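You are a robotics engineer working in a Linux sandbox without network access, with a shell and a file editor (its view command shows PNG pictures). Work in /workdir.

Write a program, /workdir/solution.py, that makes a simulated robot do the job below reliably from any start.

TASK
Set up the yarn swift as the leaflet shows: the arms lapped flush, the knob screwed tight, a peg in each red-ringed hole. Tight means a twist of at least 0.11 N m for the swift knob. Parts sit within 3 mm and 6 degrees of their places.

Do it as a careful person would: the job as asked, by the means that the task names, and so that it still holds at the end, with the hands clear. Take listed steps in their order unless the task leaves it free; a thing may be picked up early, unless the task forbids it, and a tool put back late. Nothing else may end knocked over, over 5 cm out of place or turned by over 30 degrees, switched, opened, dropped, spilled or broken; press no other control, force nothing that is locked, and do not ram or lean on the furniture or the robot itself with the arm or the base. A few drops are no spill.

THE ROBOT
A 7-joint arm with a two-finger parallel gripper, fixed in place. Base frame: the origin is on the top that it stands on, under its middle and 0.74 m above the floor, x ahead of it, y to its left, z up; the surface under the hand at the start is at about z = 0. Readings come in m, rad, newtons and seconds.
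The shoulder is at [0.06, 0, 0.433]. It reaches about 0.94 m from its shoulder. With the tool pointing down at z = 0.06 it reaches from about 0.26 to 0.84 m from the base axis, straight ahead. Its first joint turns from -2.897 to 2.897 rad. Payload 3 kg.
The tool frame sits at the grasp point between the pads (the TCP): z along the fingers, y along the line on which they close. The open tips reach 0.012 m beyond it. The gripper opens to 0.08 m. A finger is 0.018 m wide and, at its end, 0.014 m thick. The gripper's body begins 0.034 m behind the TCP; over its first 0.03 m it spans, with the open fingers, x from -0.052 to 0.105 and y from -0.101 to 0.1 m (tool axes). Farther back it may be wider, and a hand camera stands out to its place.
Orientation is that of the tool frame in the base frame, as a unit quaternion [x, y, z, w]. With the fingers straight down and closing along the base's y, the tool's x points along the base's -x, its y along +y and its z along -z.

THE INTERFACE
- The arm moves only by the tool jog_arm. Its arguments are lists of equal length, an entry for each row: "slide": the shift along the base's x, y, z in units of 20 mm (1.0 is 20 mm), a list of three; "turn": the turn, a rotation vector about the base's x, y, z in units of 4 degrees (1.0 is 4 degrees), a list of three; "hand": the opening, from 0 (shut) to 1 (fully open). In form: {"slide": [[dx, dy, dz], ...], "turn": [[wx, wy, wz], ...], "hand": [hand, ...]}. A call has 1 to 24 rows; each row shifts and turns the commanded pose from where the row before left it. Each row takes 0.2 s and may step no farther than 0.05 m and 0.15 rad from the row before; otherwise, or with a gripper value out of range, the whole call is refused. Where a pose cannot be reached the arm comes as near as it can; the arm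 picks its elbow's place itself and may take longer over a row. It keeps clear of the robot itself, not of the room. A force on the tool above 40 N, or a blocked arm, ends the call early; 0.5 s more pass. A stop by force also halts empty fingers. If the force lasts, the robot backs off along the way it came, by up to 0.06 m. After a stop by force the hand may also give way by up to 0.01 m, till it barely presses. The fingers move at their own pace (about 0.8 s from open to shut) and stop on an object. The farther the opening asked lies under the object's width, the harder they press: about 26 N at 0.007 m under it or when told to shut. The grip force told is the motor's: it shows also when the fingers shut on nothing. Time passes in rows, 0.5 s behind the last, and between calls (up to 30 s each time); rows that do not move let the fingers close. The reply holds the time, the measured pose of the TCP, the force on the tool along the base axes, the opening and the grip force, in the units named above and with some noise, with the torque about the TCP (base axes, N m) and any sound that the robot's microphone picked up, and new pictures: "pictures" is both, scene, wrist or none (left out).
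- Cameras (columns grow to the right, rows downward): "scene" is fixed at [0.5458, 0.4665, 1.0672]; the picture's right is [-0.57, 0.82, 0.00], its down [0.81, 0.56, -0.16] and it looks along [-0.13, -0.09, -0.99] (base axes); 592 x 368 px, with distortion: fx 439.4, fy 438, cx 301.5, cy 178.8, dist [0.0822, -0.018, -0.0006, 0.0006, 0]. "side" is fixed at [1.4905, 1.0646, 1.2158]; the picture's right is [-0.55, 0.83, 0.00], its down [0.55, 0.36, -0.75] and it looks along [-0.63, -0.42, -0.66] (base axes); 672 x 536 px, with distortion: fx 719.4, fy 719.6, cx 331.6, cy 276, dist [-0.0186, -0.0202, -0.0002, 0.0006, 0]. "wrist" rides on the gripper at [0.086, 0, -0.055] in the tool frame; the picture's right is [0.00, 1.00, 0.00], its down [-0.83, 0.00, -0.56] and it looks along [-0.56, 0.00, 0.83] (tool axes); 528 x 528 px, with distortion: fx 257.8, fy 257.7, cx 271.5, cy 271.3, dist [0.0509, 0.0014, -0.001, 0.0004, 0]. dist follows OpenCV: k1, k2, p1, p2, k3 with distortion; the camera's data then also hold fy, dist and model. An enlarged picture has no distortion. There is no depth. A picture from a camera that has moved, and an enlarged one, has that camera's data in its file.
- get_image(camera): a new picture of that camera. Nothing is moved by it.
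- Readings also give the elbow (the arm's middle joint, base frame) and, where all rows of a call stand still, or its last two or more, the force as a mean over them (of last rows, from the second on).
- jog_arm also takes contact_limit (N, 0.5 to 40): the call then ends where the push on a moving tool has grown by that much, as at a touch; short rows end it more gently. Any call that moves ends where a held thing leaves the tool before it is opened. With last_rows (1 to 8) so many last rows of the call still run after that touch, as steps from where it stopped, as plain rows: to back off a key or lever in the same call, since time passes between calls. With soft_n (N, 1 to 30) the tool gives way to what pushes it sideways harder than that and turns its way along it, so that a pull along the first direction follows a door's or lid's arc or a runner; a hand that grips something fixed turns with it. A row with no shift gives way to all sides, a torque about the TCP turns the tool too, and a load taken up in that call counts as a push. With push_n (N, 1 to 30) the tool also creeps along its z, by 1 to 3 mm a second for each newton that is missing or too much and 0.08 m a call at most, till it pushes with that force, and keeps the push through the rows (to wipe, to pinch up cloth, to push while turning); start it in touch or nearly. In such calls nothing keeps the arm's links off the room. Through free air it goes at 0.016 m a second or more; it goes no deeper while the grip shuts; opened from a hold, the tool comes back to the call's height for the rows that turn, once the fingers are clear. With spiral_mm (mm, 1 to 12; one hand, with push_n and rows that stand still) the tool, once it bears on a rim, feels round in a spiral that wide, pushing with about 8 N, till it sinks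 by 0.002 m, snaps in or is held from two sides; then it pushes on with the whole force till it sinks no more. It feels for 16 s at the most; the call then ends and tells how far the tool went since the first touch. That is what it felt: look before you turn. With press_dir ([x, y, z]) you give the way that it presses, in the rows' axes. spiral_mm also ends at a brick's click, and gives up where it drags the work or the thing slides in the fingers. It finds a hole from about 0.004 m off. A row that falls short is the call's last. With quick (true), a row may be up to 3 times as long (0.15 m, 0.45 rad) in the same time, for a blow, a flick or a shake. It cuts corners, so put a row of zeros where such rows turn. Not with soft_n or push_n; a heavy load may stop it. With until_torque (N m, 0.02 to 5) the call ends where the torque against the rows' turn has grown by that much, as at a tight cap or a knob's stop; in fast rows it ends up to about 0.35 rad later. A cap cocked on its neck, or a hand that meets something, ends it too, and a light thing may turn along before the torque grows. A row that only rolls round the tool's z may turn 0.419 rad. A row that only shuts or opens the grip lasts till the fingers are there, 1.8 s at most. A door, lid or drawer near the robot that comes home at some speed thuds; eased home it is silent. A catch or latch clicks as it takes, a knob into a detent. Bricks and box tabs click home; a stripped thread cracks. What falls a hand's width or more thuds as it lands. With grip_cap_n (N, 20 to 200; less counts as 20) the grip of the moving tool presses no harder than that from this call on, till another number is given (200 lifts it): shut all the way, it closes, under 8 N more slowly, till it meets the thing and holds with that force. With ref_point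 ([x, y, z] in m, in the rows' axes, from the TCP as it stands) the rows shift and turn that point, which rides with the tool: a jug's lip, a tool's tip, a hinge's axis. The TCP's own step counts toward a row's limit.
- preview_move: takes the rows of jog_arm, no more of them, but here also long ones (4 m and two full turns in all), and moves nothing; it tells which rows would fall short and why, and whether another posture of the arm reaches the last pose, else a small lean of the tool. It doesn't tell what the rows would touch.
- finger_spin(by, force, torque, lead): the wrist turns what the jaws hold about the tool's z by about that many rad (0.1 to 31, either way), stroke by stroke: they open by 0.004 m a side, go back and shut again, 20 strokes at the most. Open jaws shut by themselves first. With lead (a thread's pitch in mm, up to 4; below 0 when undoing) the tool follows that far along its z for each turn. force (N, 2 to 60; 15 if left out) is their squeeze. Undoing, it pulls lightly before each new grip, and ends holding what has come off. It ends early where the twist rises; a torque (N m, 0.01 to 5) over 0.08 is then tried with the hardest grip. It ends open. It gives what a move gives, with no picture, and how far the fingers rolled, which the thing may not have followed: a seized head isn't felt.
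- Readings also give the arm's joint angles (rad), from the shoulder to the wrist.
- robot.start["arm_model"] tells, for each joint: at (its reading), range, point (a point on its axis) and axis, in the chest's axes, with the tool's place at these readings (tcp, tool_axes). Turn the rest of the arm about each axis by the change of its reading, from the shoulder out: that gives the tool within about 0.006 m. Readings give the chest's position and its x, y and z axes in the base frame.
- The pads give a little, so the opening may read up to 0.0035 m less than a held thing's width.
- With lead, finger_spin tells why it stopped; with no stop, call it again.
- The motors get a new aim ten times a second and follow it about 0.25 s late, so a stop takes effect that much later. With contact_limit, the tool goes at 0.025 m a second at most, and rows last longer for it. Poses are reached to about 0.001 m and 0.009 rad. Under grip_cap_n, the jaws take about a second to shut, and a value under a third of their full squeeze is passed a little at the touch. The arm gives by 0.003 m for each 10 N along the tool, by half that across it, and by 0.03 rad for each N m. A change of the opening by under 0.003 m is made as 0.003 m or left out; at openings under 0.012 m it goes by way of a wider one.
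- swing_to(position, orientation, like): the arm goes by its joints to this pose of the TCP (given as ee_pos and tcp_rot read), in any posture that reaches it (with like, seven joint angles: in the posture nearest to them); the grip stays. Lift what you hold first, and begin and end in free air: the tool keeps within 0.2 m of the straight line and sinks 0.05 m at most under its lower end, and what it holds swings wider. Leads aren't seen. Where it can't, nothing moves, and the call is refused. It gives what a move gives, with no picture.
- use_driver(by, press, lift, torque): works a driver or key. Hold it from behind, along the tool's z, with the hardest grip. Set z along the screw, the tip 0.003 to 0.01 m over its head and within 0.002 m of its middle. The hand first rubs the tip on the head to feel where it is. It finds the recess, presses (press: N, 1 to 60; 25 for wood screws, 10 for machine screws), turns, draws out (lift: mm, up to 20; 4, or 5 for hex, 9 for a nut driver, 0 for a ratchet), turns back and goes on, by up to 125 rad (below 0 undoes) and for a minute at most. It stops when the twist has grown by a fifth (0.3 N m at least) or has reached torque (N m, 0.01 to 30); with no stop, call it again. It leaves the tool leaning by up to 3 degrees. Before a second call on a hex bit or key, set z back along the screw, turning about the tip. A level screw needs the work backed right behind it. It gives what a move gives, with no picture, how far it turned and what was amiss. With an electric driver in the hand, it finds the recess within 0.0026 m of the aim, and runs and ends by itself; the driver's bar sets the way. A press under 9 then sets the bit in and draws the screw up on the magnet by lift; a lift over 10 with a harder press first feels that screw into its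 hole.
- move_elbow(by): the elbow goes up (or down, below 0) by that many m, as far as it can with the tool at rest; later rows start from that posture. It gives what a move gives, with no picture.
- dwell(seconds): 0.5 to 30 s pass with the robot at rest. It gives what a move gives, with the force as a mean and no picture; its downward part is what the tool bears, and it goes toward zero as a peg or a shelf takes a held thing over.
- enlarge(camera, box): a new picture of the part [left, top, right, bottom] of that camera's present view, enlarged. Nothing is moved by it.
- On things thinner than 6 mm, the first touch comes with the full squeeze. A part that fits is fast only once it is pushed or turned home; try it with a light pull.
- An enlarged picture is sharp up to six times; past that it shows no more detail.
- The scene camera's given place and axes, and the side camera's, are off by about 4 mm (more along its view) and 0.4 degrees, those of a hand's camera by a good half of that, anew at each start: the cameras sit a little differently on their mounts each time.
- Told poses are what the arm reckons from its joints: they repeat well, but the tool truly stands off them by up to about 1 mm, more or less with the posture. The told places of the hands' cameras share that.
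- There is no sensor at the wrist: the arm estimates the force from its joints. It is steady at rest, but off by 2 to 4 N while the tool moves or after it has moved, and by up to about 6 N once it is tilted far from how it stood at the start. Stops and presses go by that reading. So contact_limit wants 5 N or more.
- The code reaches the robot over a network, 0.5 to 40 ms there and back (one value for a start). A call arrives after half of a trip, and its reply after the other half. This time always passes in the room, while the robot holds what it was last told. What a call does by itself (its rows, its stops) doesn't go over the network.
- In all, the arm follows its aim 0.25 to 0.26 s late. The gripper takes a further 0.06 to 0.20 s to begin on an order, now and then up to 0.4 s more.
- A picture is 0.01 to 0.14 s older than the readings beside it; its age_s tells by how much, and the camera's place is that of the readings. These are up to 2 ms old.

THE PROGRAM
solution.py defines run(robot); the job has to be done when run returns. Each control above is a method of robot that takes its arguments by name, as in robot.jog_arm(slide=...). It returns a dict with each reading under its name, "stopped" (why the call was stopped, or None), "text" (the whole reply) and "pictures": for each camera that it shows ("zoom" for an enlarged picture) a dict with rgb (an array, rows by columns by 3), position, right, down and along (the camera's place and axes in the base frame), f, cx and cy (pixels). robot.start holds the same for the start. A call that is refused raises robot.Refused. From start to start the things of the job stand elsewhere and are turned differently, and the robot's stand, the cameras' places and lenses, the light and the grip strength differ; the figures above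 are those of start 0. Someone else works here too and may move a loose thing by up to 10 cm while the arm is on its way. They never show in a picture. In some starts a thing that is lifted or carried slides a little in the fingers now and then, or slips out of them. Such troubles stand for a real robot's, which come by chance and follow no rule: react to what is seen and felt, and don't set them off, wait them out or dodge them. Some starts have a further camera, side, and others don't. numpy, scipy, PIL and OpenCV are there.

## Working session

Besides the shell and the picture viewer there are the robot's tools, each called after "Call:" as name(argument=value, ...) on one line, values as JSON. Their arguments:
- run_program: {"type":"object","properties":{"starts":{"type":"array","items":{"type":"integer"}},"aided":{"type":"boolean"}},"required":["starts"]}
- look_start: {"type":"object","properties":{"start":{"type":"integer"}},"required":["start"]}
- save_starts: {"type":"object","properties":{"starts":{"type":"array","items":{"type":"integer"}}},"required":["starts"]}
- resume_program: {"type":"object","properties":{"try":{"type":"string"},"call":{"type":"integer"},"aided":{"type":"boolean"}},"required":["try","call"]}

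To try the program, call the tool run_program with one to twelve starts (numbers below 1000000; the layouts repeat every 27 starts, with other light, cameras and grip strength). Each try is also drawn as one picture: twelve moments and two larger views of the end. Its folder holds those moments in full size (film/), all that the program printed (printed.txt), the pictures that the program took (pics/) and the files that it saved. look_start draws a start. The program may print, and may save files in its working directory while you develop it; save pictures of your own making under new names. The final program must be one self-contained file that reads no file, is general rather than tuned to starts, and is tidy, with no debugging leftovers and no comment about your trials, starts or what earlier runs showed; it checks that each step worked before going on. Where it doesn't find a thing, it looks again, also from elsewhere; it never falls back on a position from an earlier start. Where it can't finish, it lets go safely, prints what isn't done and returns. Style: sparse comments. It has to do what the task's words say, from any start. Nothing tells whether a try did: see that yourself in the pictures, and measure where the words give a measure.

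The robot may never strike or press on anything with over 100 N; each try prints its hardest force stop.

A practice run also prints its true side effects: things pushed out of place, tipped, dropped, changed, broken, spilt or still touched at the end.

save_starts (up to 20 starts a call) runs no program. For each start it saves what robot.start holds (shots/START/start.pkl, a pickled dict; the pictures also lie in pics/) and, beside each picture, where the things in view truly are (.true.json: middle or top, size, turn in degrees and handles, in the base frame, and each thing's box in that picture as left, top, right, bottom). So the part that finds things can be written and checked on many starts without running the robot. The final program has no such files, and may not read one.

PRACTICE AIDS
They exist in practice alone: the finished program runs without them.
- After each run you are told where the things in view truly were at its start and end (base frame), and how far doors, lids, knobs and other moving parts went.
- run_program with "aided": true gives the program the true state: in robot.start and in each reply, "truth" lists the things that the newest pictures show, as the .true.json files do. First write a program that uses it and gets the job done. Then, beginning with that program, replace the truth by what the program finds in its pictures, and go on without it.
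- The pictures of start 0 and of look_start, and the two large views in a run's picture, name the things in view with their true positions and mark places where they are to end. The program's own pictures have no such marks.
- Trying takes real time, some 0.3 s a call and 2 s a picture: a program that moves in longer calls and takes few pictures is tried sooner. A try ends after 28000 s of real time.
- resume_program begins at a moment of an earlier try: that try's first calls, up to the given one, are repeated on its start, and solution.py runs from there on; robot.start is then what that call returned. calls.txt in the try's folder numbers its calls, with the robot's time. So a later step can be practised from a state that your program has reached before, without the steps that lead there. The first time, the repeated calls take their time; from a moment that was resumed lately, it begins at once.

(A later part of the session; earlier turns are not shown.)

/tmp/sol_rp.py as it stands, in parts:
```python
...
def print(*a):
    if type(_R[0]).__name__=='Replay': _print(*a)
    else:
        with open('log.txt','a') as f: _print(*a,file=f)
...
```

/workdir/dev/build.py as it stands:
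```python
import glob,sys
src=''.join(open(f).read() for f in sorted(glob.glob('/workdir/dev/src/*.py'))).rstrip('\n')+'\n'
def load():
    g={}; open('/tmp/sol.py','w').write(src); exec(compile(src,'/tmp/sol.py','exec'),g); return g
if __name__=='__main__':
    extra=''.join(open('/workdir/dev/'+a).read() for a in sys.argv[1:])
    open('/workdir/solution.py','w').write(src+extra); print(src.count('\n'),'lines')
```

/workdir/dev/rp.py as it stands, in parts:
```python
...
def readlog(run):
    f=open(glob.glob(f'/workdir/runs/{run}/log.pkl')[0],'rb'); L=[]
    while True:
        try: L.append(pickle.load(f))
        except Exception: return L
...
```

```bash
cd /workdir/runs; d=$(ls -d *_start251 | tail -1); echo $d; cut -c1-200 $d/log.txt; cd ../dev; python3 - <<E
import rp,numpy as np
np.set_printoptions(precision=2,suppress=True,linewidth=200)
for n,k,r in rp.readlog('$d')[:18]: print(n,r.get('ee_pos'),np.array(r.get('joint angles')),r.get('opening'))
E
```

```text
073_start251
> screw_on[] #257 t0
 > insert[] #257 t0
  measure_held[] #274 -> True [-2.5 -0.1 19.6] up [11.1 -0. ] q[0.98] pose [ 0.4159 -0.3266  0.1173 -0.4812  0.2003] q3 -0.035
  measure_foot[] #275 -> True [ 414.  -325.5    0. ] y-1.1 t[0. 0.] truth [0.414, -0.325, 0.041] y50.0 t0 q[0.98]
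   #279 t350.2 jog_arm [0.4151, -0.326, 0.096] F [-0.3, -1.2, 1.7] op 0.033 stopped in row 4: the force on the tool changed by as much as was asked; the commanded pos []  
   #284 t421.7 finger_spin [0.4146, -0.3251, 0.0916] F [-0.5, 0.1, 0.5] op 0.0507 None [] 18.5 
   #285 t486.4 finger_spin [0.4151, -0.3251, 0.0879] F [-0.3, 0.1, -0.1] op 0.0506 None [] 15.708 
   #286 t521.8 finger_spin [0.4144, -0.325, 0.0867] F [-0.3, 0.1, 0.2] op 0.0499 the twist at the wrist rose to the torque asked for [] 3.229 
> stand_down[] #289 t526.2
calls 294 t 534.2 cpu 1
start [0.4026, -0.114, 0.1292] [-0.55  0.64  0.28  2.12  2.88 -0.57 -2.79] 0.033
swing_to [0.444, -0.171, 0.1473] [-0.56  0.55  0.31  2.17  2.54 -0.41 -2.45] 0.033
swing_to [0.494, -0.2111, 0.1825] [-0.49  0.44  0.2   2.17  2.44 -0.24 -2.36] 0.033
swing_to [0.5425, -0.2273, 0.229] [-0.43  0.33  0.15  2.25  2.01 -0.06 -1.91] 0.033
swing_to [0.5816, -0.2227, 0.2794] [-0.43  0.24  0.14  2.26  1.83  0.09 -1.74] 0.033
swing_to [0.6047, -0.2, 0.3265] [-0.45  0.13  0.16  2.3   1.58  0.25 -1.49] 0.033
swing_to [0.6098, -0.1672, 0.3658] [-0.45  0.03  0.15  2.34  1.31  0.42 -1.22] 0.033
swing_to [0.5945, -0.1331, 0.3927] [-0.45 -0.07  0.14  2.38  1.06  0.59 -0.96] 0.033
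swing_to [0.5619, -0.1062, 0.4089] [-0.37 -0.17  0.06  2.42  0.79  0.75 -0.7 ] 0.033
swing_to [0.5167, -0.0924, 0.4168] [-0.36 -0.27  0.04  2.45  0.53  0.92 -0.43] 0.033
swing_to [0.4615, -0.0955, 0.4212] [-0.36 -0.38  0.04  2.49  0.28  1.08 -0.18] 0.033
swing_to [0.4025, -0.1139, 0.4296] [-0.33 -0.48 -0.    2.53  0.01  1.24  0.09] 0.033
jog_arm [0.4025, -0.1144, 0.4294] [-0.33 -0.48 -0.    2.53  0.01  1.24  0.09] 0.033
swing_to [0.4096, -0.2301, 0.4136] [-0.55 -0.27 -0.02  2.38 -0.03  1.21 -0.08] 0.033
swing_to [0.4151, -0.3253, 0.3996] [-0.61 -0.05 -0.11  2.18 -0.06  1.21 -0.21] 0.033
jog_arm [0.416, -0.3267, 0.1174] [-0.7   0.51 -0.04  2.28 -0.06  0.55 -0.19] 0.033
dwell [0.4159, -0.3266, 0.1173] [-0.7   0.51 -0.04  2.28 -0.06  0.55 -0.19] 0.033
enlarge None None None
```

```bash
cd /workdir/dev; python3 build.py dbg.py
```

```text
1795 lines
```

Call:
run_program(starts=[300,301,302,303,304,305,306,307,308,309,310,311], aided=true)

```text
start 300: the program ran to its end; ended at 709 s after 381 calls; force stops 0; side effects: none; picture: runs/074_start300/film.png
truly, at the start (base frame, m): swift foot middle [0.484, 0.024, 0.041], turned 153.0 degrees; thrust ring middle [0.696, 0.033, 0.005], turned -50.0 degrees; swift arm middle [0.36, -0.183, 0.009], turned -31.0 degrees; swift arm middle [0.225, -0.25, 0.009], turned 140.0 degrees; yarn peg middle [0.631, 0.136, 0.057], turned 45.0 degrees; yarn peg middle [0.663, 0.168, 0.057], turned 45.0 degrees; yarn peg middle [0.695, 0.2, 0.057], turned 45.0 degrees; yarn peg middle [0.726, 0.232, 0.057], turned 45.0 degrees; swift knob middle [0.689, -0.063, 0.014], turned 159.0 degrees; leaflet middle [0.323, 0.266, 0.133], turned 56.0 degrees
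truly, at the end (base frame, m): swift foot middle [0.484, 0.024, 0.041], turned 153.0 degrees; thrust ring middle [0.484, 0.024, 0.045], turned -35.0 degrees; swift arm middle [0.484, 0.023, 0.058], turned -22.0 degrees; swift arm middle [0.484, 0.024, 0.058], turned -112.0 degrees; yarn peg middle [0.613, -0.029, 0.1], turned -16.0 degrees; yarn peg middle [0.354, 0.077, 0.1], turned 163.0 degrees; yarn peg middle [0.431, -0.106, 0.1], turned 43.0 degrees; yarn peg middle [0.537, 0.153, 0.1], turned 62.0 degrees; swift knob middle [0.484, 0.024, 0.082], turned 159.0 degrees

start 301: the program ran to its end; ended at 714 s after 386 calls; force stops 0; side effects: none; picture: runs/074_start301/film.png
truly, at the start (base frame, m): swift foot middle [0.359, 0.358, 0.041], turned -89.0 degrees; thrust ring middle [0.347, 0.195, 0.005], turned -3.0 degrees; swift arm middle [0.63, 0.323, 0.009], turned 63.0 degrees; swift arm middle [0.818, 0.332, 0.009], turned -83.0 degrees; yarn peg middle [0.207, 0.3, 0.057], turned -180.0 degrees; yarn peg middle [0.162, 0.3, 0.057], turned -180.0 degrees; yarn peg middle [0.117, 0.3, 0.057], turned -180.0 degrees; yarn peg middle [0.072, 0.3, 0.057], turned -180.0 degrees; swift knob middle [0.406, 0.501, 0.014], turned -88.0 degrees
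truly, at the end (base frame, m): swift foot middle [0.359, 0.358, 0.041], turned -90.0 degrees; thrust ring middle [0.359, 0.358, 0.045], turned 27.0 degrees; swift arm middle [0.359, 0.358, 0.058], turned 45.0 degrees; swift arm middle [0.359, 0.358, 0.058], turned -45.0 degrees; yarn peg middle [0.26, 0.259, 0.1], turned -135.0 degrees; yarn peg middle [0.458, 0.457, 0.1], turned -153.0 degrees; yarn peg middle [0.458, 0.259, 0.1], turned 94.0 degrees; yarn peg middle [0.259, 0.456, 0.1], turned -116.0 degrees; swift knob middle [0.359, 0.358, 0.082], turned -89.0 degrees

start 302: the program ran to its end; ended at 691 s after 361 calls; force stops 0; side effects: none; picture: runs/074_start302/film.png
truly, at the start (base frame, m): 
truly, at the end (base frame, m): swift foot middle [0.456, 0.257, 0.041], turned -51.0 degrees; thrust ring middle [0.456, 0.257, 0.045], turned -177.0 degrees; swift arm middle [0.457, 0.257, 0.058], turned -135.0 degrees; swift arm middle [0.456, 0.257, 0.058], turned -45.0 degrees; yarn peg middle [0.358, 0.157, 0.1], turned -135.0 degrees; yarn peg middle [0.555, 0.357, 0.1], turned -166.0 degrees; yarn peg middle [0.556, 0.158, 0.1], turned 93.0 degrees; yarn peg middle [0.356, 0.355, 0.1], turned -153.0 degrees; swift knob middle [0.456, 0.257, 0.082], turned 8.0 degrees; leaflet middle [0.442, 0.025, 0.133], turned 176.0 degrees

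start 303: the program ran to its end; ended at 686 s after 376 calls; force stops 0; side effects: none; picture: runs/074_start303/film.png
truly, at the start (base frame, m): swift foot middle [0.564, 0.127, 0.041], turned -172.0 degrees; thrust ring middle [0.735, 0.036, 0.005], turned -151.0 degrees; swift arm middle [0.657, -0.177, 0.009], turned 80.0 degrees; swift arm middle [0.742, -0.364, 0.009], turned -146.0 degrees; yarn peg middle [0.43, 0.065, 0.057], turned 135.0 degrees; yarn peg middle [0.398, 0.097, 0.057], turned 135.0 degrees; yarn peg middle [0.366, 0.129, 0.057], turned 135.0 degrees; yarn peg middle [0.334, 0.161, 0.057], turned 135.0 degrees; swift knob middle [0.504, -0.079, 0.014], turned 176.0 degrees; lantern cane middle [0.227, 0.326, 0.047], turned 135.0 degrees; lantern cane middle [0.254, 0.353, 0.047], turned 135.0 degrees; lantern cane middle [0.2, 0.299, 0.047], turned 135.0 degrees; lantern cane middle [0.281, 0.38, 0.047], turned 135.0 degrees; lantern cane middle [0.173, 0.272, 0.047], turned 135.0 degrees
truly, at the end (base frame, m): swift foot middle [0.564, 0.127, 0.041], turned -173.0 degrees; thrust ring middle [0.564, 0.127, 0.045], turned -154.0 degrees; swift arm middle [0.563, 0.127, 0.058], turned 52.0 degrees; swift arm middle [0.563, 0.127, 0.058], turned -38.0 degrees; yarn peg middle [0.477, 0.017, 0.1], turned -135.0 degrees; yarn peg middle [0.65, 0.237, 0.1], turned -133.0 degrees; yarn peg middle [0.673, 0.04, 0.1], turned 136.0 degrees; yarn peg middle [0.454, 0.214, 0.1], turned 137.0 degrees; swift knob middle [0.564, 0.127, 0.082], turned -176.0 degrees; lantern cane middle [0.281, 0.38, 0.047], turned 135.0 degrees; lantern cane middle [0.308, 0.407, 0.047], turned 135.0 degrees; lantern cane middle [0.254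, 0.353, 0.047], turned 135.0 degrees; lantern cane middle [0.227, 0.326, 0.047], turned 135.0 degrees; lantern cane middle [0.2, 0.299, 0.047], turned 135.0 degrees

start 304: the program ran to its end; ended at 712 s after 384 calls; force stops 0; side effects: none; picture: runs/074_start304/film.png
truly, at the start (base frame, m): swift foot middle [0.549, 0.216, 0.041], turned -46.0 degrees; thrust ring middle [0.034, 0.403, 0.005], turned -154.0 degrees; swift arm middle [0.525, 0.443, 0.009], turned -166.0 degrees; swift arm middle [0.819, 0.275, 0.009], turned -97.0 degrees; yarn peg middle [0.207, 0.3, 0.057], turned -180.0 degrees; yarn peg middle [0.162, 0.3, 0.057], turned -180.0 degrees; yarn peg middle [0.117, 0.3, 0.057], turned -180.0 degrees; yarn peg middle [0.072, 0.3, 0.057], turned -180.0 degrees; swift knob middle [0.368, 0.282, 0.014], turned -160.0 degrees
truly, at the end (base frame, m): swift foot middle [0.548, 0.216, 0.041], turned -49.0 degrees; thrust ring middle [0.548, 0.216, 0.045], turned 154.0 degrees; swift arm middle [0.548, 0.215, 0.058], turned -144.0 degrees; swift arm middle [0.548, 0.215, 0.058], turned -55.0 degrees; yarn peg middle [0.434, 0.134, 0.1], turned 36.0 degrees; yarn peg middle [0.662, 0.297, 0.1], turned -173.0 degrees; yarn peg middle [0.629, 0.101, 0.1], turned -98.0 degrees; yarn peg middle [0.467, 0.329, 0.1], turned -163.0 degrees; swift knob middle [0.548, 0.216, 0.082], turned -154.0 degrees

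start 305: the program ran to its end; ended at 692 s after 383 calls; force stops 0; side effects: none; picture: runs/074_start305/film.png
truly, at the start (base frame, m): swift foot middle [0.414, -0.325, 0.041], turned 50.0 degrees; thrust ring middle [0.222, -0.241, 0.005], turned 48.0 degrees; swift arm middle [0.331, -0.572, 0.009], turned 17.0 degrees; swift arm middle [0.317, -0.696, 0.009], turned 175.0 degrees; yarn peg middle [0.3, -0.107, 0.057], turned 90.0 degrees; yarn peg middle [0.3, -0.062, 0.057], turned 90.0 degrees; yarn peg middle [0.3, -0.017, 0.057], turned 90.0 degrees; yarn peg middle [0.3, 0.028, 0.057], turned 90.0 degrees; swift knob middle [0.252, 0.082, 0.014], turned -42.0 degrees; lantern cane middle [0.455, 0.22, 0.047], turned 90.0 degrees; lantern cane middle [0.417, 0.22, 0.047], turned 90.0 degrees; lantern cane middle [0.379, 0.22, 0.047], turned 90.0 degrees; lantern cane middle [0.341, 0.22, 0.047], turned 90.0 degrees; lantern cane middle [0.303, 0.22, 0.047], turned 90.0 degrees; lantern cane middle [0.265, 0.22, 0.047], turned 90.0 degrees
truly, at the end (base frame, m): swift foot middle [0.414, -0.326, 0.041], turned 47.0 degrees; thrust ring middle [0.415, -0.326, 0.045], turned 46.0 degrees; swift arm middle [0.414, -0.326, 0.058], turned -9.0 degrees; swift arm middle [0.414, -0.326, 0.058], turned -99.0 degrees; yarn peg middle [0.552, -0.347, 0.1], turned 152.0 degrees; yarn peg middle [0.275, -0.304, 0.1], turned 153.0 degrees; yarn peg middle [0.393, -0.464, 0.1], turned 52.0 degrees; yarn peg middle [0.436, -0.187, 0.1], turned -68.0 degrees; swift knob middle [0.414, -0.326, 0.082], turned -46.0 degrees

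start 306: the program ran to its end; ended at 717 s after 389 calls; force stops 0; side effects: none; picture: runs/074_start306/film.png
truly, at the start (base frame, m): 
truly, at the end (base frame, m): swift foot middle [0.482, -0.074, 0.041], turned 93.0 degrees; thrust ring middle [0.482, -0.074, 0.045], turned 54.0 degrees; swift arm middle [0.481, -0.074, 0.058], turned 15.0 degrees; swift arm middle [0.482, -0.074, 0.058], turned -75.0 degrees; yarn peg middle [0.346, -0.11, 0.1], turned -172.0 degrees; yarn peg middle [0.617, -0.038, 0.1], turned -171.0 degrees; yarn peg middle [0.518, -0.21, 0.1], turned 99.0 degrees; yarn peg middle [0.446, 0.061, 0.1], turned -139.0 degrees; swift knob middle [0.482, -0.074, 0.082], turned 165.0 degrees

start 307: the program ran to its end; ended at 854 s after 483 calls; force stops 0; side effects: none; picture: runs/074_start307/film.png
truly, at the start (base frame, m): 
truly, at the end (base frame, m): swift foot middle [0.385, 0.29, 0.041], turned 176.0 degrees; thrust ring middle [0.384, 0.291, 0.045], turned 68.0 degrees; swift arm middle [0.385, 0.29, 0.058], turned 143.0 degrees; swift arm middle [0.385, 0.29, 0.058], turned -127.0 degrees; yarn peg middle [0.496, 0.205, 0.1], turned 144.0 degrees; yarn peg middle [0.274, 0.375, 0.1], turned 143.0 degrees; yarn peg middle [0.47, 0.401, 0.1], turned 52.0 degrees; yarn peg middle [0.3, 0.179, 0.1], turned -85.0 degrees; swift knob middle [0.385, 0.29, 0.082], turned 35.0 degrees; leaflet middle [0.116, 0.393, 0.133], turned 100.0 degrees

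start 308: the program ran to its end; ended at 657 s after 356 calls; force stops 0; side effects: none; picture: runs/074_start308/film.png
truly, at the start (base frame, m): swift foot middle [0.364, -0.175, 0.041], turned 112.0 degrees; thrust ring middle [0.67, 0.014, 0.005], turned 3.0 degrees; swift arm middle [0.144, -0.276, 0.009], turned -38.0 degrees; swift arm middle [0.255, -0.273, 0.009], turned 133.0 degrees; yarn peg middle [0.631, 0.136, 0.057], turned 45.0 degrees; yarn peg middle [0.663, 0.168, 0.057], turned 45.0 degrees; yarn peg middle [0.695, 0.2, 0.057], turned 45.0 degrees; yarn peg middle [0.726, 0.232, 0.057], turned 45.0 degrees; swift knob middle [0.816, 0.115, 0.014], turned 17.0 degrees
truly, at the end (base frame, m): swift foot middle [0.364, -0.175, 0.041], turned 112.0 degrees; thrust ring middle [0.363, -0.175, 0.045], turned 4.0 degrees; swift arm middle [0.363, -0.175, 0.058], turned -45.0 degrees; swift arm middle [0.363, -0.175, 0.058], turned -135.0 degrees; yarn peg middle [0.462, -0.275, 0.1], turned -38.0 degrees; yarn peg middle [0.265, -0.075, 0.1], turned 160.0 degrees; yarn peg middle [0.463, -0.077, 0.1], turned 40.0 degrees; yarn peg middle [0.264, -0.273, 0.1], turned 48.0 degrees; swift knob middle [0.364, -0.175, 0.082], turned 12.0 degrees

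start 309: the program ran to its end; ended at 709 s after 395 calls; force stops 0; side effects: none; picture: runs/074_start309/film.png
truly, at the start (base frame, m): swift foot middle [0.597, -0.101, 0.041], turned 39.0 degrees; thrust ring middle [0.472, 0.121, 0.005], turned 31.0 degrees; swift arm middle [0.387, -0.144, 0.009], turned 112.0 degrees; swift arm middle [0.227, -0.277, 0.009], turned 149.0 degrees; yarn peg middle [0.631, 0.136, 0.057], turned 45.0 degrees; yarn peg middle [0.663, 0.168, 0.057], turned 45.0 degrees; yarn peg middle [0.695, 0.2, 0.057], turned 45.0 degrees; yarn peg middle [0.726, 0.232, 0.057], turned 45.0 degrees; swift knob middle [0.776, 0.096, 0.014], turned -151.0 degrees
truly, at the end (base frame, m): swift foot middle [0.645, -0.077, 0.041], turned 38.0 degrees; thrust ring middle [0.646, -0.078, 0.045], turned 21.0 degrees; swift arm middle [0.645, -0.078, 0.058], turned 119.0 degrees; swift arm middle [0.645, -0.078, 0.058], turned -151.0 degrees; yarn peg middle [0.714, -0.2, 0.1], turned 113.0 degrees; yarn peg middle [0.577, 0.044, 0.1], turned 114.0 degrees; yarn peg middle [0.523, -0.146, 0.1], turned 44.0 degrees; yarn peg middle [0.767, -0.009, 0.1], turned 23.0 degrees; swift knob middle [0.645, -0.077, 0.082], turned 68.0 degrees

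start 310: the program ran to its end; ended at 886 s after 489 calls; force stops 0; side effects: none; picture: runs/074_start310/film.png
truly, at the start (base frame, m): swift foot middle [0.439, -0.394, 0.041], turned 131.0 degrees; thrust ring middle [0.282, -0.1, 0.005], turned -110.0 degrees; swift arm middle [0.38, -0.657, 0.009], turned -16.0 degrees; swift arm middle [0.273, -0.797, 0.009], turned -176.0 degrees; yarn peg middle [0.35, -0.257, 0.057], turned 90.0 degrees; yarn peg middle [0.35, -0.212, 0.057], turned 90.0 degrees; yarn peg middle [0.35, -0.167, 0.057], turned 90.0 degrees; yarn peg middle [0.35, -0.122, 0.057], turned 90.0 degrees; swift knob middle [0.469, -0.091, 0.014], turned -160.0 degrees; lantern cane middle [0.505, 0.07, 0.047], turned 90.0 degrees; lantern cane middle [0.467, 0.07, 0.047], turned 90.0 degrees; lantern cane middle [0.429, 0.07, 0.047], turned 90.0 degrees; lantern cane middle [0.391, 0.07, 0.047], turned 90.0 degrees; lantern cane middle [0.353, 0.07, 0.047], turned 90.0 degrees; lantern cane middle [0.315, 0.07, 0.047], turned 90.0 degrees; lantern ring middle [0.47, 0.2, 0.007], turned 90.0 degrees
truly, at the end (base frame, m): swift foot middle [0.438, -0.394, 0.041], turned 129.0 degrees; thrust ring middle [0.438, -0.394, 0.045], turned -116.0 degrees; swift arm middle [0.438, -0.394, 0.058], turned -106.0 degrees; swift arm middle [0.438, -0.394, 0.058], turned -16.0 degrees; yarn peg middle [0.399, -0.529, 0.1], turned 73.0 degrees; yarn peg middle [0.477, -0.259, 0.1], turned 74.0 degrees; yarn peg middle [0.573, -0.433, 0.1], turned 163.0 degrees; yarn peg middle [0.304, -0.355, 0.1], turned 92.0 degrees; swift knob middle [0.438, -0.394, 0.082], turned -167.0 degrees; leaflet middle [0.054, -0.455,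 0.133], turned 90.0 degrees

start 311: the program ran to its end; ended at 652 s after 353 calls; force stops 0; side effects: none; picture: runs/074_start311/film.png
truly, at the start (base frame, m): swift foot middle [0.268, 0.365, 0.041], turned -158.0 degrees; thrust ring middle [0.409, 0.386, 0.005], turned 68.0 degrees; swift arm middle [0.297, 0.171, 0.009], turned -171.0 degrees; swift arm middle [0.317, 0.042, 0.009], turned -174.0 degrees; yarn peg middle [0.3, 0.593, 0.057], turned 90.0 degrees; yarn peg middle [0.3, 0.638, 0.057], turned 90.0 degrees; yarn peg middle [0.3, 0.683, 0.057], turned 90.0 degrees; yarn peg middle [0.3, 0.728, 0.057], turned 90.0 degrees; swift knob middle [0.411, 0.654, 0.014], turned -90.0 degrees
truly, at the end (base frame, m): swift foot middle [0.267, 0.364, 0.041], turned -162.0 degrees; thrust ring middle [0.267, 0.365, 0.045], turned 55.0 degrees; swift arm middle [0.268, 0.365, 0.058], turned -137.0 degrees; swift arm middle [0.267, 0.364, 0.058], turned 133.0 degrees; yarn peg middle [0.166, 0.268, 0.1], turned -135.0 degrees; yarn peg middle [0.369, 0.461, 0.1], turned 44.0 degrees; yarn peg middle [0.364, 0.263, 0.1], turned 134.0 degrees; yarn peg middle [0.171, 0.466, 0.1], turned 93.0 degrees; swift knob middle [0.267, 0.364, 0.082], turned -98.0 degrees; leaflet middle [0.033, 0.456, 0.133], turned 89.0 degrees
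```

```bash
cd /workdir; ls; ls dev; ls dev/src; wc -l solution.py dev/src/*.py; ls runs | tail -20
```

```text
dev
pics
runs
shots
solution.py
start0
view
build.py
c1.py
c2.py
c3.py
d1.py
d2.py
data.py
dbg.py
dims.py
e.txt
e1.py
e2.py
e3.py
e4.py
e5.py
e6.py
e7.py
e8.py
final_v5.py
final_v6.py
h_held.py
harvest.py
lean.py
lean2.py
lf.py
lf0.py
lf1.py
lf2.py
lf3.py
lf4.py
lib0.py
logsheet.py
lr.py
m1.py
m2.py
m3.py
m4.py
m5.py
m6.py
m7.py
m8.py
meas.py
mkres.py
montage.py
mv.py
p.py
probe.py
pv.py
q.py
q2.py
rp.py
s.sh
sheet.py
snap.py
src
src_v1
src_v2
src_v3
src_v4
src_v5
src_v6
st.py
sub.py
t1.py
t2.py
t3.py
t4.py
t5.py
t6.py
t_held.py
t_spot.py
truth.py
view
vis0.py
w1.py
w2.py
w3.py
w4.py
x1.py
x_drop.py
x_flip.py
x_hand.py
x_peg.py
a_head.py
b_parts.py
c_view.py
d_body.py
e_hand.py
f_bench.py
g_scout.py
h_job.py
  1896 solution.py
    79 dev/src/a_head.py
   140 dev/src/b_parts.py
   237 dev/src/c_view.py
   134 dev/src/d_body.py
   153 dev/src/e_hand.py
   181 dev/src/f_bench.py
   425 dev/src/g_scout.py
   446 dev/src/h_job.py
  3691 total
065_start251
066_start251
067_start251
069_start251
070_start251
071_start251
072_start251
073_start251
074_start300
074_start301
074_start302
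074_start303
074_start304
074_start305
074_start306
074_start307
074_start308
074_start309
074_start310
074_start311
```

```bash
cd /workdir/dev; cp -r src src_v7; python3 build.py; cp ../solution.py final_v7.py; wc -l ../solution.py; sed -n 1,460p ../solution.py
```

```text
1795 lines
1795 ../solution.py
"""Sets up the yarn swift: thrust ring, two lapped arms, knob and four pegs on the foot."""
from contextlib import suppress
from copy import copy
from itertools import product

import cv2
import numpy as np
from scipy.ndimage import maximum_filter1d
from scipy.spatial import Delaunay, cKDTree
from scipy.spatial.transform import Rotation

UP = np.array([0.0, 0.0, 1.0])
FLAT = np.array([1.0, 1.0, 0.0])
SHOULDER = np.array([0.06, 0.0, 0.433])


class Trouble(Exception):
    """A step that could not be done."""


class Mishap(Trouble):
    """A knock, a drop or a move that fell short; the step can be tried again."""


# ---------------------------------------------------------------- geometry

def turn(vector):
    return Rotation.from_rotvec(vector).as_matrix()


def heading(angle):
    return np.array([np.cos(angle), np.sin(angle), 0.0])


def bearing(vector):
    return np.arctan2(vector[..., 1], vector[..., 0])


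def wrap(angle, period=2 * np.pi):
    return (angle + period / 2) % period - period / 2


def length(vector):
    return np.linalg.norm(vector, axis=-1)


def ramp(x, zero, one):
    return np.clip((x - zero) / (one - zero), 0, 1)


class Frame:
    """A rigid placement; calling it carries points into the parent's axes."""

    def __init__(self, p=(0, 0, 0), R=np.eye(3)):
        self.p, self.R = np.array(p, float), np.array(R, float)

    def __call__(self, points):
        return np.asarray(points) @ self.R.T + self.p

    def __matmul__(self, other):
        return Frame(self(other.p), self.R @ other.R)

    def inverse(self):
        return Frame(-self.p @ self.R, self.R.T)


def upright(p, yaw=0.0):
    return Frame(p, turn(UP * yaw))


def lathe(*profile, at=0.0):
    angles = np.arange(48) * np.pi / 24
    return np.array([(at + r * np.cos(a), r * np.sin(a), z) for r, z in profile for a in angles])


def block(xs, ys, zs, pitch=np.inf):
    spans = [np.linspace(a, b, max(2, int(np.ceil(abs(b - a) / pitch)) + 1)) for a, b in (xs, ys, zs)]
    return np.array(list(product(*spans)))


# ---------------------------------------------------------------- the kit

class Shape:
    """Convex pieces, each with its colour: solids make the outline, marks lie on top or under it."""

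    def __init__(self, solids, marks=(), under=()):
        self.solids, self.marks, self.under = list(solids), list(marks), list(under)


class Pattern:
    """Spots that must (1), should (0.5) or must not (-1) show a colour, and the turns to try."""

    def __init__(self, terms, period=0.0, turns=1):
        self.terms, self.yaws = terms, np.arange(turns) * period / turns


def circle(radius, z, at=0.0, every=4):
    return lathe((radius, z), at=at)[::every]


def grid(xs, ys, zs):
    return np.array(list(product(xs, ys, zs)), float)


def arm_marks(notch_up, hub_only):
    marks = [(None, lathe((0.0056, 0.009 if notch_up else 0.018)))]
    if notch_up:
        marks += [(None, block((x, x), (-0.012, 0.012), (0.018, 0.018))) for x in (-NOTCH, NOTCH)]
    if not hub_only:
        marks += [('red', lathe((0.0119, 0.0186), at=x)) for x in (-PEG_RADIUS, PEG_RADIUS)]
        marks += [(None, lathe((0.0043, 0.018), at=x)) for x in (-0.17, -0.11, 0.11, 0.17)]
    return marks


def arm_shape(notch_up, hub_only=False):
    width, face = (-0.0149, 0.0149), 0.009 if notch_up else 0.018
    solids = [('wood', block((-0.19, -NOTCH), width, (0, 0.018), 0.02)),
              ('wood', block((NOTCH, 0.19), width, (0, 0.018), 0.02)),
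              ('wood', block((-NOTCH, NOTCH), width, (face - 0.009, face)))]
    return Shape([] if hub_only else solids, arm_marks(notch_up, hub_only),
                 [(colour, OVERTURNED(points)) for colour, points in arm_marks(not notch_up, hub_only)])


def board(xs, heights):
    """Points on the leaning leaflet, from the middle of its lower edge."""
    return np.array([(x, 0.585 * z, z) for x in xs for z in heights])


PEG_RADIUS, NOTCH, LEAFLET_TOP = 0.14, 0.0154, 0.265
RING_SEAT, ARM_SEAT, CROSS_TOP, KNOB_SEAT, THREAD_START, SPINDLE_TOP = 0.040, 0.049, 0.067, 0.068, 0.0753, 0.082
TENON, RACK_SEAT = 0.015, 0.009
RACK_SLOTS = (-0.0675, -0.0225, 0.0225, 0.0675)
THREAD_PITCH, KNOB_TORQUE, KNOB_LEAN = 0.00125, 0.2, 0.85
OVERTURNED = Frame((0, 0, 0.018), turn([np.pi, 0, 0]))

FOOT = Shape([('wood', lathe((0.0702, 0.0084), (0.0699, 0.018), (0.0674, 0.0208))),
              ('wood', lathe((0.022, 0.03), (0.022, RING_SEAT)))])
RING = Shape([('brass', lathe((0.019, 0), (0.02, 0.001), (0.02, 0.008), (0.019, 0.009)))],
             [(None, lathe((0.0056, 0.009)))])
KNOB = Shape([('red', lathe((0.011, 0.005), (0.017, 0.0078), (0.017, 0.0223), (0.016, 0.0252), (0.0148, 0.0263))),
              ('red', lathe((0.0112, 0), (0.0112, 0.008)))],
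             under=[(None, lathe((0.0045, 0)))])
PEG = Shape([('bluish', lathe((0.008, TENON), (0.008, 0.076))),
             (None, lathe((0.0055, 0.0822), (0.009, 0.0873), (0.009, 0.0926), (0.0081, 0.094), (0.0031, 0.0974))),
             (None, lathe((0.0028, 0), (0.004, 0.001), (0.004, TENON)))])
SEATED_PEG = Shape(PEG.solids[:2])
LEAFLET = Shape([('paper', board((-0.21, 0.21), (0, LEAFLET_TOP)))])

FOOT_PATTERN = Pattern([('dark wood', 1, np.vstack([circle(r, 0.024, every=3) for r in (0.035, 0.05, 0.06)])),
                        ('dark wood', -1, circle(0.08, 0.014, every=2)),
                        ('table', 0.5, circle(0.088, 0.01, every=2))])
RING_PATTERN = Pattern([('brass', 1, circle(0.015, 0.009)), ('brass', -1, circle(0.027, 0.005))])
KNOB_PATTERN = Pattern([('red', 1, circle(0.011, 0.018)), ('red', 1, circle(0.002, 0.018, every=12)),
                        ('red', -1, circle(0.03, 0.014)), ('table', 0.5, circle(0.034, 0.014))])
STRAY_KNOB_PATTERN = Pattern([('red', 1, circle(0.009, 0.018)), ('red', -1, circle(0.03, 0.014))])
STRAY_PEG_PATTERN = Pattern([('blue', 1, grid(np.linspace(-0.036, 0.036, 7), [0], [0.009])),
                             ('blue', -1, grid([-0.03, 0, 0.03], [-0.018, 0.018], [0.009])),
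                             ('blue', -0.3, grid([-0.058, 0.058], [0], [0.009]))], np.pi, 48)
STANDING_PEG_PATTERN = Pattern([('blue', 1, circle(0.003, 0.05)), ('blue', -1, circle(0.04, 0.05))])
STRAY_ARM_PATTERN = Pattern([('wood', 1, grid(np.linspace(-0.182, 0.182, 12), [0], [0.018])),
                             ('dark wood', -1, grid([-0.09, -0.05, 0.05, 0.09], [0], [0.018])),
                             ('wood', -1, grid(np.linspace(-0.18, 0.18, 7), [-0.03, 0.03], [0.012])),
                             ('wood', -0.2, grid([-0.205, 0.205], [0], [0.012]))], np.pi, 120)
ARM_PATTERN = Pattern([('wood', 1, grid([-0.182, -0.09, -0.06, -0.03, 0.03, 0.06, 0.09, 0.182], [-0.008, 0.008], [0.018])),
                       ('dark wood', -1, grid([-0.09, -0.05, 0.05, 0.09], [0], [0.018])),
                       ('reddish', 1, np.vstack([circle(0.008, 0.018, x, 8) for x in (-PEG_RADIUS, PEG_RADIUS)])),
                       ('table', 1, grid(np.linspace(-0.18, 0.18, 7), [-0.028, 0.028], [0.009]))], np.pi, 120)
RACK_PATTERN = Pattern([('blue', 1, grid(RACK_SLOTS, [0], [0.035, 0.055, 0.075, 0.097])),
                        ('table', -1, grid(np.linspace(-0.09, 0.09, 7), [-0.01, 0.01], [0.024]))], np.pi, 60)
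LEAFLET_PATTERN = Pattern([('paper', 1, board(np.linspace(-0.195, 0.195, 9), [0.015, 0.07, 0.13, 0.19, 0.25])),
                           ('bare', -1, board(np.linspace(-0.195, 0.195, 9), [0.015, 0.07, 0.13, 0.19, 0.25])),
                           ('paper', -1, np.vstack([board([-0.23, 0.23], [0.015, 0.07, 0.13, 0.19, 0.25]),
                                                    board(np.linspace(-0.195, 0.195, 5), [0.285])])),
                           ('bare', 1, grid(np.linspace(-0.195, 0.195, 9), [-0.018], [0]))], 2 * np.pi, 120)


class Kind:
    """A part's looks and bulk, and the pitches at which it can lie on the table.

    It is gripped across `width`, at the height `middle`; an arm `offset` from its hub.
    """

    def __init__(self, shape, patterns, bulk, width=0.0, middle=0.0, pitches=(0,), offset=0.0):
        self.shape, self.patterns, self.bulk, self.pitches = shape, patterns, bulk, np.array(pitches)
        self.width, self.middle, self.offset, self.opening = width, UP * middle, offset, width + 0.019
        self.box = np.array([bulk.min(0), bulk.max(0)])
        self.centre, self.radius = self.box.mean(0), np.ptp(self.box, axis=0).max() / 2

    def lay(self, point, axes):
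        """The frame in which the part, turned so, rests on a point with its centre above it."""
        lowest = ((self.bulk - self.centre) @ axes[2]).min()
        return Frame(point - axes @ self.centre - UP * lowest, axes)

    def rests(self, place):
        """The frames in which the part may lie at a place, on the table or on the foot."""
        tips = [(0, pitch, 0) for pitch in self.pitches] + [(roll, 0, 0) for roll in (-np.pi / 2, np.pi / 2) if self.offset]
        yaws = np.arange(3 if self.shape is KNOB else 1) * np.pi / 3
        return [self.lay(place.p + UP * level, turn(UP * yaw) @ place.R @ turn(tip))
                for level, yaw, tip in product((0, 0.021), yaws, tips)]


ARM_BULK = block((-0.19, 0.19), (-0.015, 0.015), (0, 0.018), 0.018)
PEG_BULK = lathe((0.004, 0), *[(0.0088, z) for z in (0.015, 0.035, 0.055, 0.075, 0.093)], (0.003, 0.097))[::6]
LEAFLET_BULK = np.vstack([board(np.linspace(-0.21, 0.21, 18), np.linspace(0, LEAFLET_TOP, 12)),
                          block((-0.21, 0.21), (0.193, 0.193), (0, 0.2), 0.05)])
ARMS, PEGS = ('lower arm', 'upper arm'), ('peg 1', 'peg 2', 'peg 3', 'peg 4')
HUBS = {name: arm_shape(name == ARMS[0], hub_only=True) for name in ARMS}
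KINDS = {
    'foot': Kind(FOOT, [FOOT_PATTERN], lathe((0.07, 0.02), (0.046, 0.021), (0.022, RING_SEAT), (0.005, 0.06),
                                             (0.005, SPINDLE_TOP))[::2]),
    'rack': Kind(None, [RACK_PATTERN], block((-0.1, 0.1), (-0.018, 0.018), (0.01, 0.024), 0.015)),
    'ring': Kind(RING, [RING_PATTERN], lathe((0.02, 0), (0.02, 0.009))[::4], 0.04, 0.0045),
    'knob': Kind(KNOB, [KNOB_PATTERN, STRAY_KNOB_PATTERN], lathe((0.011, 0), (0.017, 0.008), (0.017, 0.0265))[::4],
                 0.034, 0.015, (0, np.pi / 2, -np.pi / 2, np.pi, KNOB_LEAN, -KNOB_LEAN)),
    **{name: Kind(arm_shape(name == ARMS[0]), [ARM_PATTERN, STRAY_ARM_PATTERN], ARM_BULK, 0.03, 0.009, (0, np.pi), 0.033)
       for name in ARMS},
    **dict.fromkeys(PEGS, Kind(PEG, [STRAY_PEG_PATTERN, STANDING_PEG_PATTERN], PEG_BULK,
                               0.016, 0.064, (np.pi / 2, -np.pi / 2))),
}


# ---------------------------------------------------------------- pictures

def chroma(rgb):
    log = np.log(cv2.GaussianBlur(rgb.astype(np.float32), (0, 0), 0.8) + 6)
    return np.dstack([log[..., 0] - log[..., 1], log[..., 1] - log[..., 2], log.mean(2)])


def table_tone(rgb):
    """The coolest of the bright colours that are common in a picture."""
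    tones = chroma(rgb).reshape(-1, 3)
    tones = tones[tones[:, 2] > 3.9]
    bins = np.arange(-0.6, 0.6, 0.02)
    count = cv2.GaussianBlur(np.histogram2d(tones[:, 0], tones[:, 1], bins)[0], (0, 0), 1.5)
    middles = bins[:-1] + 0.01
    merit = count * (count > 0.1 * count.max()) * np.exp(-8 * np.add.outer(middles, middles))
    peak = np.unravel_index(np.argmax(merit), count.shape)
    return np.median(tones[length(tones[:, :2] - middles[list(peak)]) < 0.06], axis=0)


def sample(image, pixels):
    pixels = np.clip(pixels, -9, 9999).astype(np.float32)
    return cv2.remap(image, pixels[..., 0], pixels[..., 1], cv2.INTER_LINEAR)


class View:
    """An undistorted picture with its camera; `seen` is zero where something hides the view."""

    def __init__(self, picture, camera, tone):
        self.camera, self.tone = camera, tone
        self.f = np.array([picture['f'], picture.get('fy', picture['f'])])
        self.c = np.array([picture['cx'], picture['cy']])
        self.rgb = picture['rgb'].astype(np.float32)
        self.seen = np.ones(self.rgb.shape[:2], np.float32)
        if picture.get('dist') is not None:
            lens = np.array([[self.f[0], 0, self.c[0]], [0, self.f[1], self.c[1]], [0, 0, 1]])
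            self.rgb, self.seen = (cv2.undistort(image, lens, np.array(picture['dist']))
                                   for image in (self.rgb, self.seen))
        self.whole = cv2.erode(np.float32(self.seen > 0.99), np.ones((5, 5)), borderValue=0)
        self.seen = self.whole.copy()
        self.colours = {}

    def project(self, points, shift=Frame()):
        local = (self.camera @ shift).inverse()(points)
        return local[..., :2] / np.maximum(local[..., 2:], 1e-3) * self.f + self.c

    def depth(self, points):
        return (points - self.camera.p) @ self.camera.R[:, 2]

    def zoom(self, points):
        """Pixels to the metre at these points."""
        return self.f[0] / max(np.median(self.depth(points)), 0.05)

    def hull(self, points):
        """The corners of the outline of a convex body, in order."""
        points = points[self.depth(points) > 0.012]
        if len(points) < 3:
            return points[:0]
        return points[cv2.convexHull(np.float32(self.project(points)), returnPoints=False)[:, 0]]

    def cover(self, points):
        mask = np.zeros(self.seen.shape, np.float32)
        corners = self.hull(points)
        if len(corners):
            cv2.fillConvexPoly(mask, np.int32(np.round(self.project(corners))), 1.0)
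        return mask

    def hide(self, points, rim=4):
        self.seen = self.seen * (1 - cv2.dilate(self.cover(points), np.ones((2 * rim + 1,) * 2)))

    def colour(self, name):
        """How far each pixel belongs to a material, from 0 to 1."""
        if not self.colours:
            red, yellow, bright = cv2.split(np.float32(chroma(self.rgb) - self.tone))
            strength, hue = np.hypot(red, yellow), np.degrees(np.arctan2(yellow, red))
            warm = ramp(strength, 0.12, 0.24) * ramp(hue, 18, 30) * ramp(hue, 95, 80)
            brass = ramp(yellow, 0.25, 0.4) * ramp(hue, 55, 62) * ramp(hue, 110, 100)
            glint = ramp(yellow, 0.08, 0.16) * ramp(self.rgb[..., :2].min(2), 225, 245)
            self.colours = {
                'table': ramp(strength, 0.16, 0.08) * ramp(bright, -1.3, -1.0),
                'bare': ramp(red, 0.06, 0.03) * ramp(strength, 0.16, 0.1) * ramp(bright, -0.8, -0.5),
                'paper': ramp(red, 0.03, 0.06) * ramp(strength, 0.26, 0.18) * ramp(bright, -0.55, -0.3),
                'ink': cv2.morphologyEx(bright, cv2.MORPH_BLACKHAT, np.ones((5, 5))) > 0.1,
                'wood': warm,
                'dark wood': warm * ramp(red, 0.26, 0.34) * ramp(hue, 58, 52),
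                'brass': np.maximum(brass, glint),
                'red': ramp(red - abs(yellow) * 1.5, 0.05, 0.25),
                'reddish': ramp(red - yellow, 0.04, 0.16) * ramp(strength, 0.15, 0.3),
                'blue': ramp(-red - yellow, 0.12, 0.28),
                'bluish': ramp(-red - yellow - 0.15 * np.clip(bright, -1, 0), 0.04, 0.24),
            }
        return self.colours[name]

    def outline(self, shape, frame):
        """Visible points on the outline of a shape: (colour, points in its axes, outward normals)."""
        bodies = [frame(points) for _, points in shape.solids]
        covers = [self.cover(body) for body in bodies] if len(bodies) > 1 else []
        marks = shape.marks if frame.R[:, 2] @ (self.camera.p - frame.p) > 0 else shape.under
        for k, (colour, points) in enumerate(shape.solids + marks):
            corners = self.hull(frame(points))
            if len(corners) < 2:
                continue
            corners = np.vstack([corners, corners[:1]])
            sides = np.diff(self.project(corners), axis=0)
            run = np.r_[0, np.cumsum(length(sides))]
            spots = np.arange(0.5, run[-1], max(np.clip(run[-1] / 60, 2, 6), run[-1] / 3000))
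            side = np.searchsorted(run, spots) - 1
            near = 1 / self.depth(corners)
            share = (spots - run[side]) / (run[side + 1] - run[side])
            share = share * near[side + 1] / (share * near[side + 1] + (1 - share) * near[side])
            points = corners[side] + share[:, None] * (corners[side + 1] - corners[side])
            normals = sides[side, ::-1] * [1, -1] / length(sides[side])[:, None]
            pixels = self.project(points)[None]
            keep = sample(self.seen, pixels)[0] > 0.99
            if k < len(covers):
                others = np.max(covers[:k] + covers[k + 1:], axis=0)
                keep &= sample(others, pixels + 2.5 * normals)[0] < 0.5
            if keep.any():
                yield colour, frame.inverse()(points[keep]), normals[keep]

    def edges(self, points, normals, colour, reach, shift=Frame()):
        """Along each normal, the edge where the colour ends (any edge, without a colour)."""
        pixels, zoom = self.project(points, shift), self.zoom(points)
        reach, deep = np.clip(reach * zoom, 2, 90), int(max(4, 0.0024 * zoom))
        count = int(2 * reach) + 1
        steps = np.arange(-count - deep - 4, count + deep + 5) / 2
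        line = pixels[:, None] + steps[:, None] * normals[:, None]
        across = 1.2 * normals[:, None, ::-1] * [1, -1]
        profile = sum(sample(self.rgb, line + k * across) for k in (-1, 0, 1)) / 3
        jump, slope = (length(np.roll(profile, k, 1) - np.roll(profile, -k, 1))[:, 2:-2] for k in (2, 8))
        steps, line = steps[2:-2], line[:, 2:-2]
        before, after = np.roll(jump, 1, 1), np.roll(jump, -1, 1)
        floor = np.maximum(3 + 2 * np.percentile(jump, 25), 0.25 * maximum_filter1d(jump, 2 * deep + 1))
        score = (jump >= before) * (jump > after) * (jump > floor) * jump / (jump + 20) * ramp(jump / (slope + 1), 0.3, 0.42)
        score *= (sample(self.seen, line) > 0.99) * (abs(steps) <= count / 2) * np.exp(-0.5 * (steps / reach) ** 2)
        if colour:
            share = cv2.blur(sample(self.colour(colour), line), (5, 1))
            inside = np.roll(maximum_filter1d(share, deep - 1), deep // 2 + 3, 1)
            outside = np.roll(share, -6, 1)
            score *= (inside > 0.3) * (inside - 0.85 * np.minimum(inside, outside))
        best = np.arange(len(pixels)), np.argmax(score, axis=1)
        bend = np.minimum(before[best] - 2 * jump[best] + after[best], -1e-6)
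        offset = steps[best[1]] + 0.25 * np.clip((before[best] - after[best]) / bend, -2, 2)
        return pixels + offset[:, None] * normals, score[best] > 0

    def match(self, shape, frame, within=0.0004):
        """The share of a shape's outline that lies on edges, as a mean over its visible pieces."""
        shares = []
        for colour, points, normals in self.outline(shape, frame):
            points = frame(points)
            found, good = self.edges(points, normals, colour, 2.5 * within)
            if len(points) >= 8:
                shares.append(np.mean(good & (length(found - self.project(points)) < max(1, within * self.zoom(points)))))
        return np.mean(shares) if shares else 0.0


def fit(views, shape, guess, slack, reach, axes=np.eye(3), camera_slack=np.zeros(6)):
    """Lay a shape's outline on the edges in the views.

    slack is how far it may shift and turn along the axes. Returns its frame, the share of the
    outline that lies on edges, and the shift of the camera that explains the views best.
    """
    scale = np.r_[slack, camera_slack]
    free = np.flatnonzero(scale)

    def placed(state):
        d = state * scale
        return (Frame(guess.p + axes @ d[:3], turn(axes @ d[3:6]) @ guess.R),
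                Frame(d[6:9], turn(d[9:])))

    def misses(state):
        frame, shift = placed(state)
        return np.concatenate([((view.project(frame(points), shift) - found) * normals).sum(1) / blur
                               for view, points, normals, found, blur in marks])

    state = np.zeros(12)
    for span in np.geomspace(reach, 0.0005, 7):
        frame, shift = placed(state)
        marks, shown = [], 0
        for view in views:
            for colour, points, normals in view.outline(shape, frame):
                found, good = view.edges(frame(points), normals, colour, span, shift)
                blur = np.hypot(0.35, 1e-4 * view.zoom(frame(points)))
                marks.append((view, points[good], normals[good], found[good], blur))
                shown += len(points)
        if sum(len(mark[1]) for mark in marks) < 12:
            return guess, 0.0, Frame()
        for _ in range(3):
            miss = misses(state)
            slope = np.column_stack([(misses(state + step) - miss) / 1e-3 for step in np.eye(12)[free] * 1e-3])
            weight = min(1, 40 * len(views) / len(miss)) / (1 + (miss / max(1.5, 1.5 * np.median(abs(miss)))) ** 2) ** 2
            state[free] -= np.linalg.solve(slope.T * weight @ slope + np.eye(len(free)),
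                                           slope.T @ (weight * miss) + state[free])
    frame, shift = placed(state)
    return frame, np.sum(abs(misses(state)) < 2.5) / shown, shift


def best_fit(fits):
    return max(fits, key=lambda result: result[1])


def ground_plan(view, image, middle, count, cell, z=0.0):
    """The image as seen from straight above, on the level z."""
    axis = np.arange(-count, count + 1) * cell
    points = np.stack(np.meshgrid(axis + middle[0], axis + middle[1], [z], indexing='ij'), -1)[:, :, 0]
    return sample(image * view.seen, view.project(points))


def search(view, pattern, middle, half, cell=0.004):
    """The best places for a pattern within a square, as (score, frame), the best first."""
    rim = int(max(length(points[:, :2]).max() for _, _, points in pattern.terms) / cell) + 2
    count = int(half / cell)
    size, layers = 2 * count + 1, {}
    best, best_yaw = np.full((size, size), -9.0), np.zeros((size, size))
    for yaw in pattern.yaws:
        terms = []
        for colour, weight, points in pattern.terms:
            total = np.zeros((size, size), np.float32)
            for x, y, z in upright((0, 0, 0), yaw)(points):
                key = colour, round(z, 4)
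                if key not in layers:
                    layers[key] = ground_plan(view, 2 * view.colour(colour) - 1, middle, count + rim, cell, z)
                i, j = rim + round(x / cell), rim + round(y / cell)
                total += layers[key][i:i + size, j:j + size]
            terms.append(total * (weight / len(points)) + 1 - abs(weight))
        score = 0.7 * np.min(terms, axis=0) + 0.3 * np.mean(terms, axis=0)
        best_yaw[score > best] = yaw
        best = np.maximum(best, score)
    ranking = best + 0.1 * cv2.blur(best, (3, 3))
    places = []
    for _ in range(4):
        i, j = np.unravel_index(np.argmax(ranking), ranking.shape)
        places.append((best[i, j], upright(middle * FLAT + np.array([i - count, j - count, 0]) * cell, best_yaw[i, j])))
        cv2.circle(ranking, (int(j), int(i)), int(max(0.04 / cell, rim / 4)), -9.0, -1)
    return places


# ---------------------------------------------------------------- the robot's body
# A pose is [x, y, z, yaw, tilt]: the hand camera looks along yaw; a positive tilt raises it.
```

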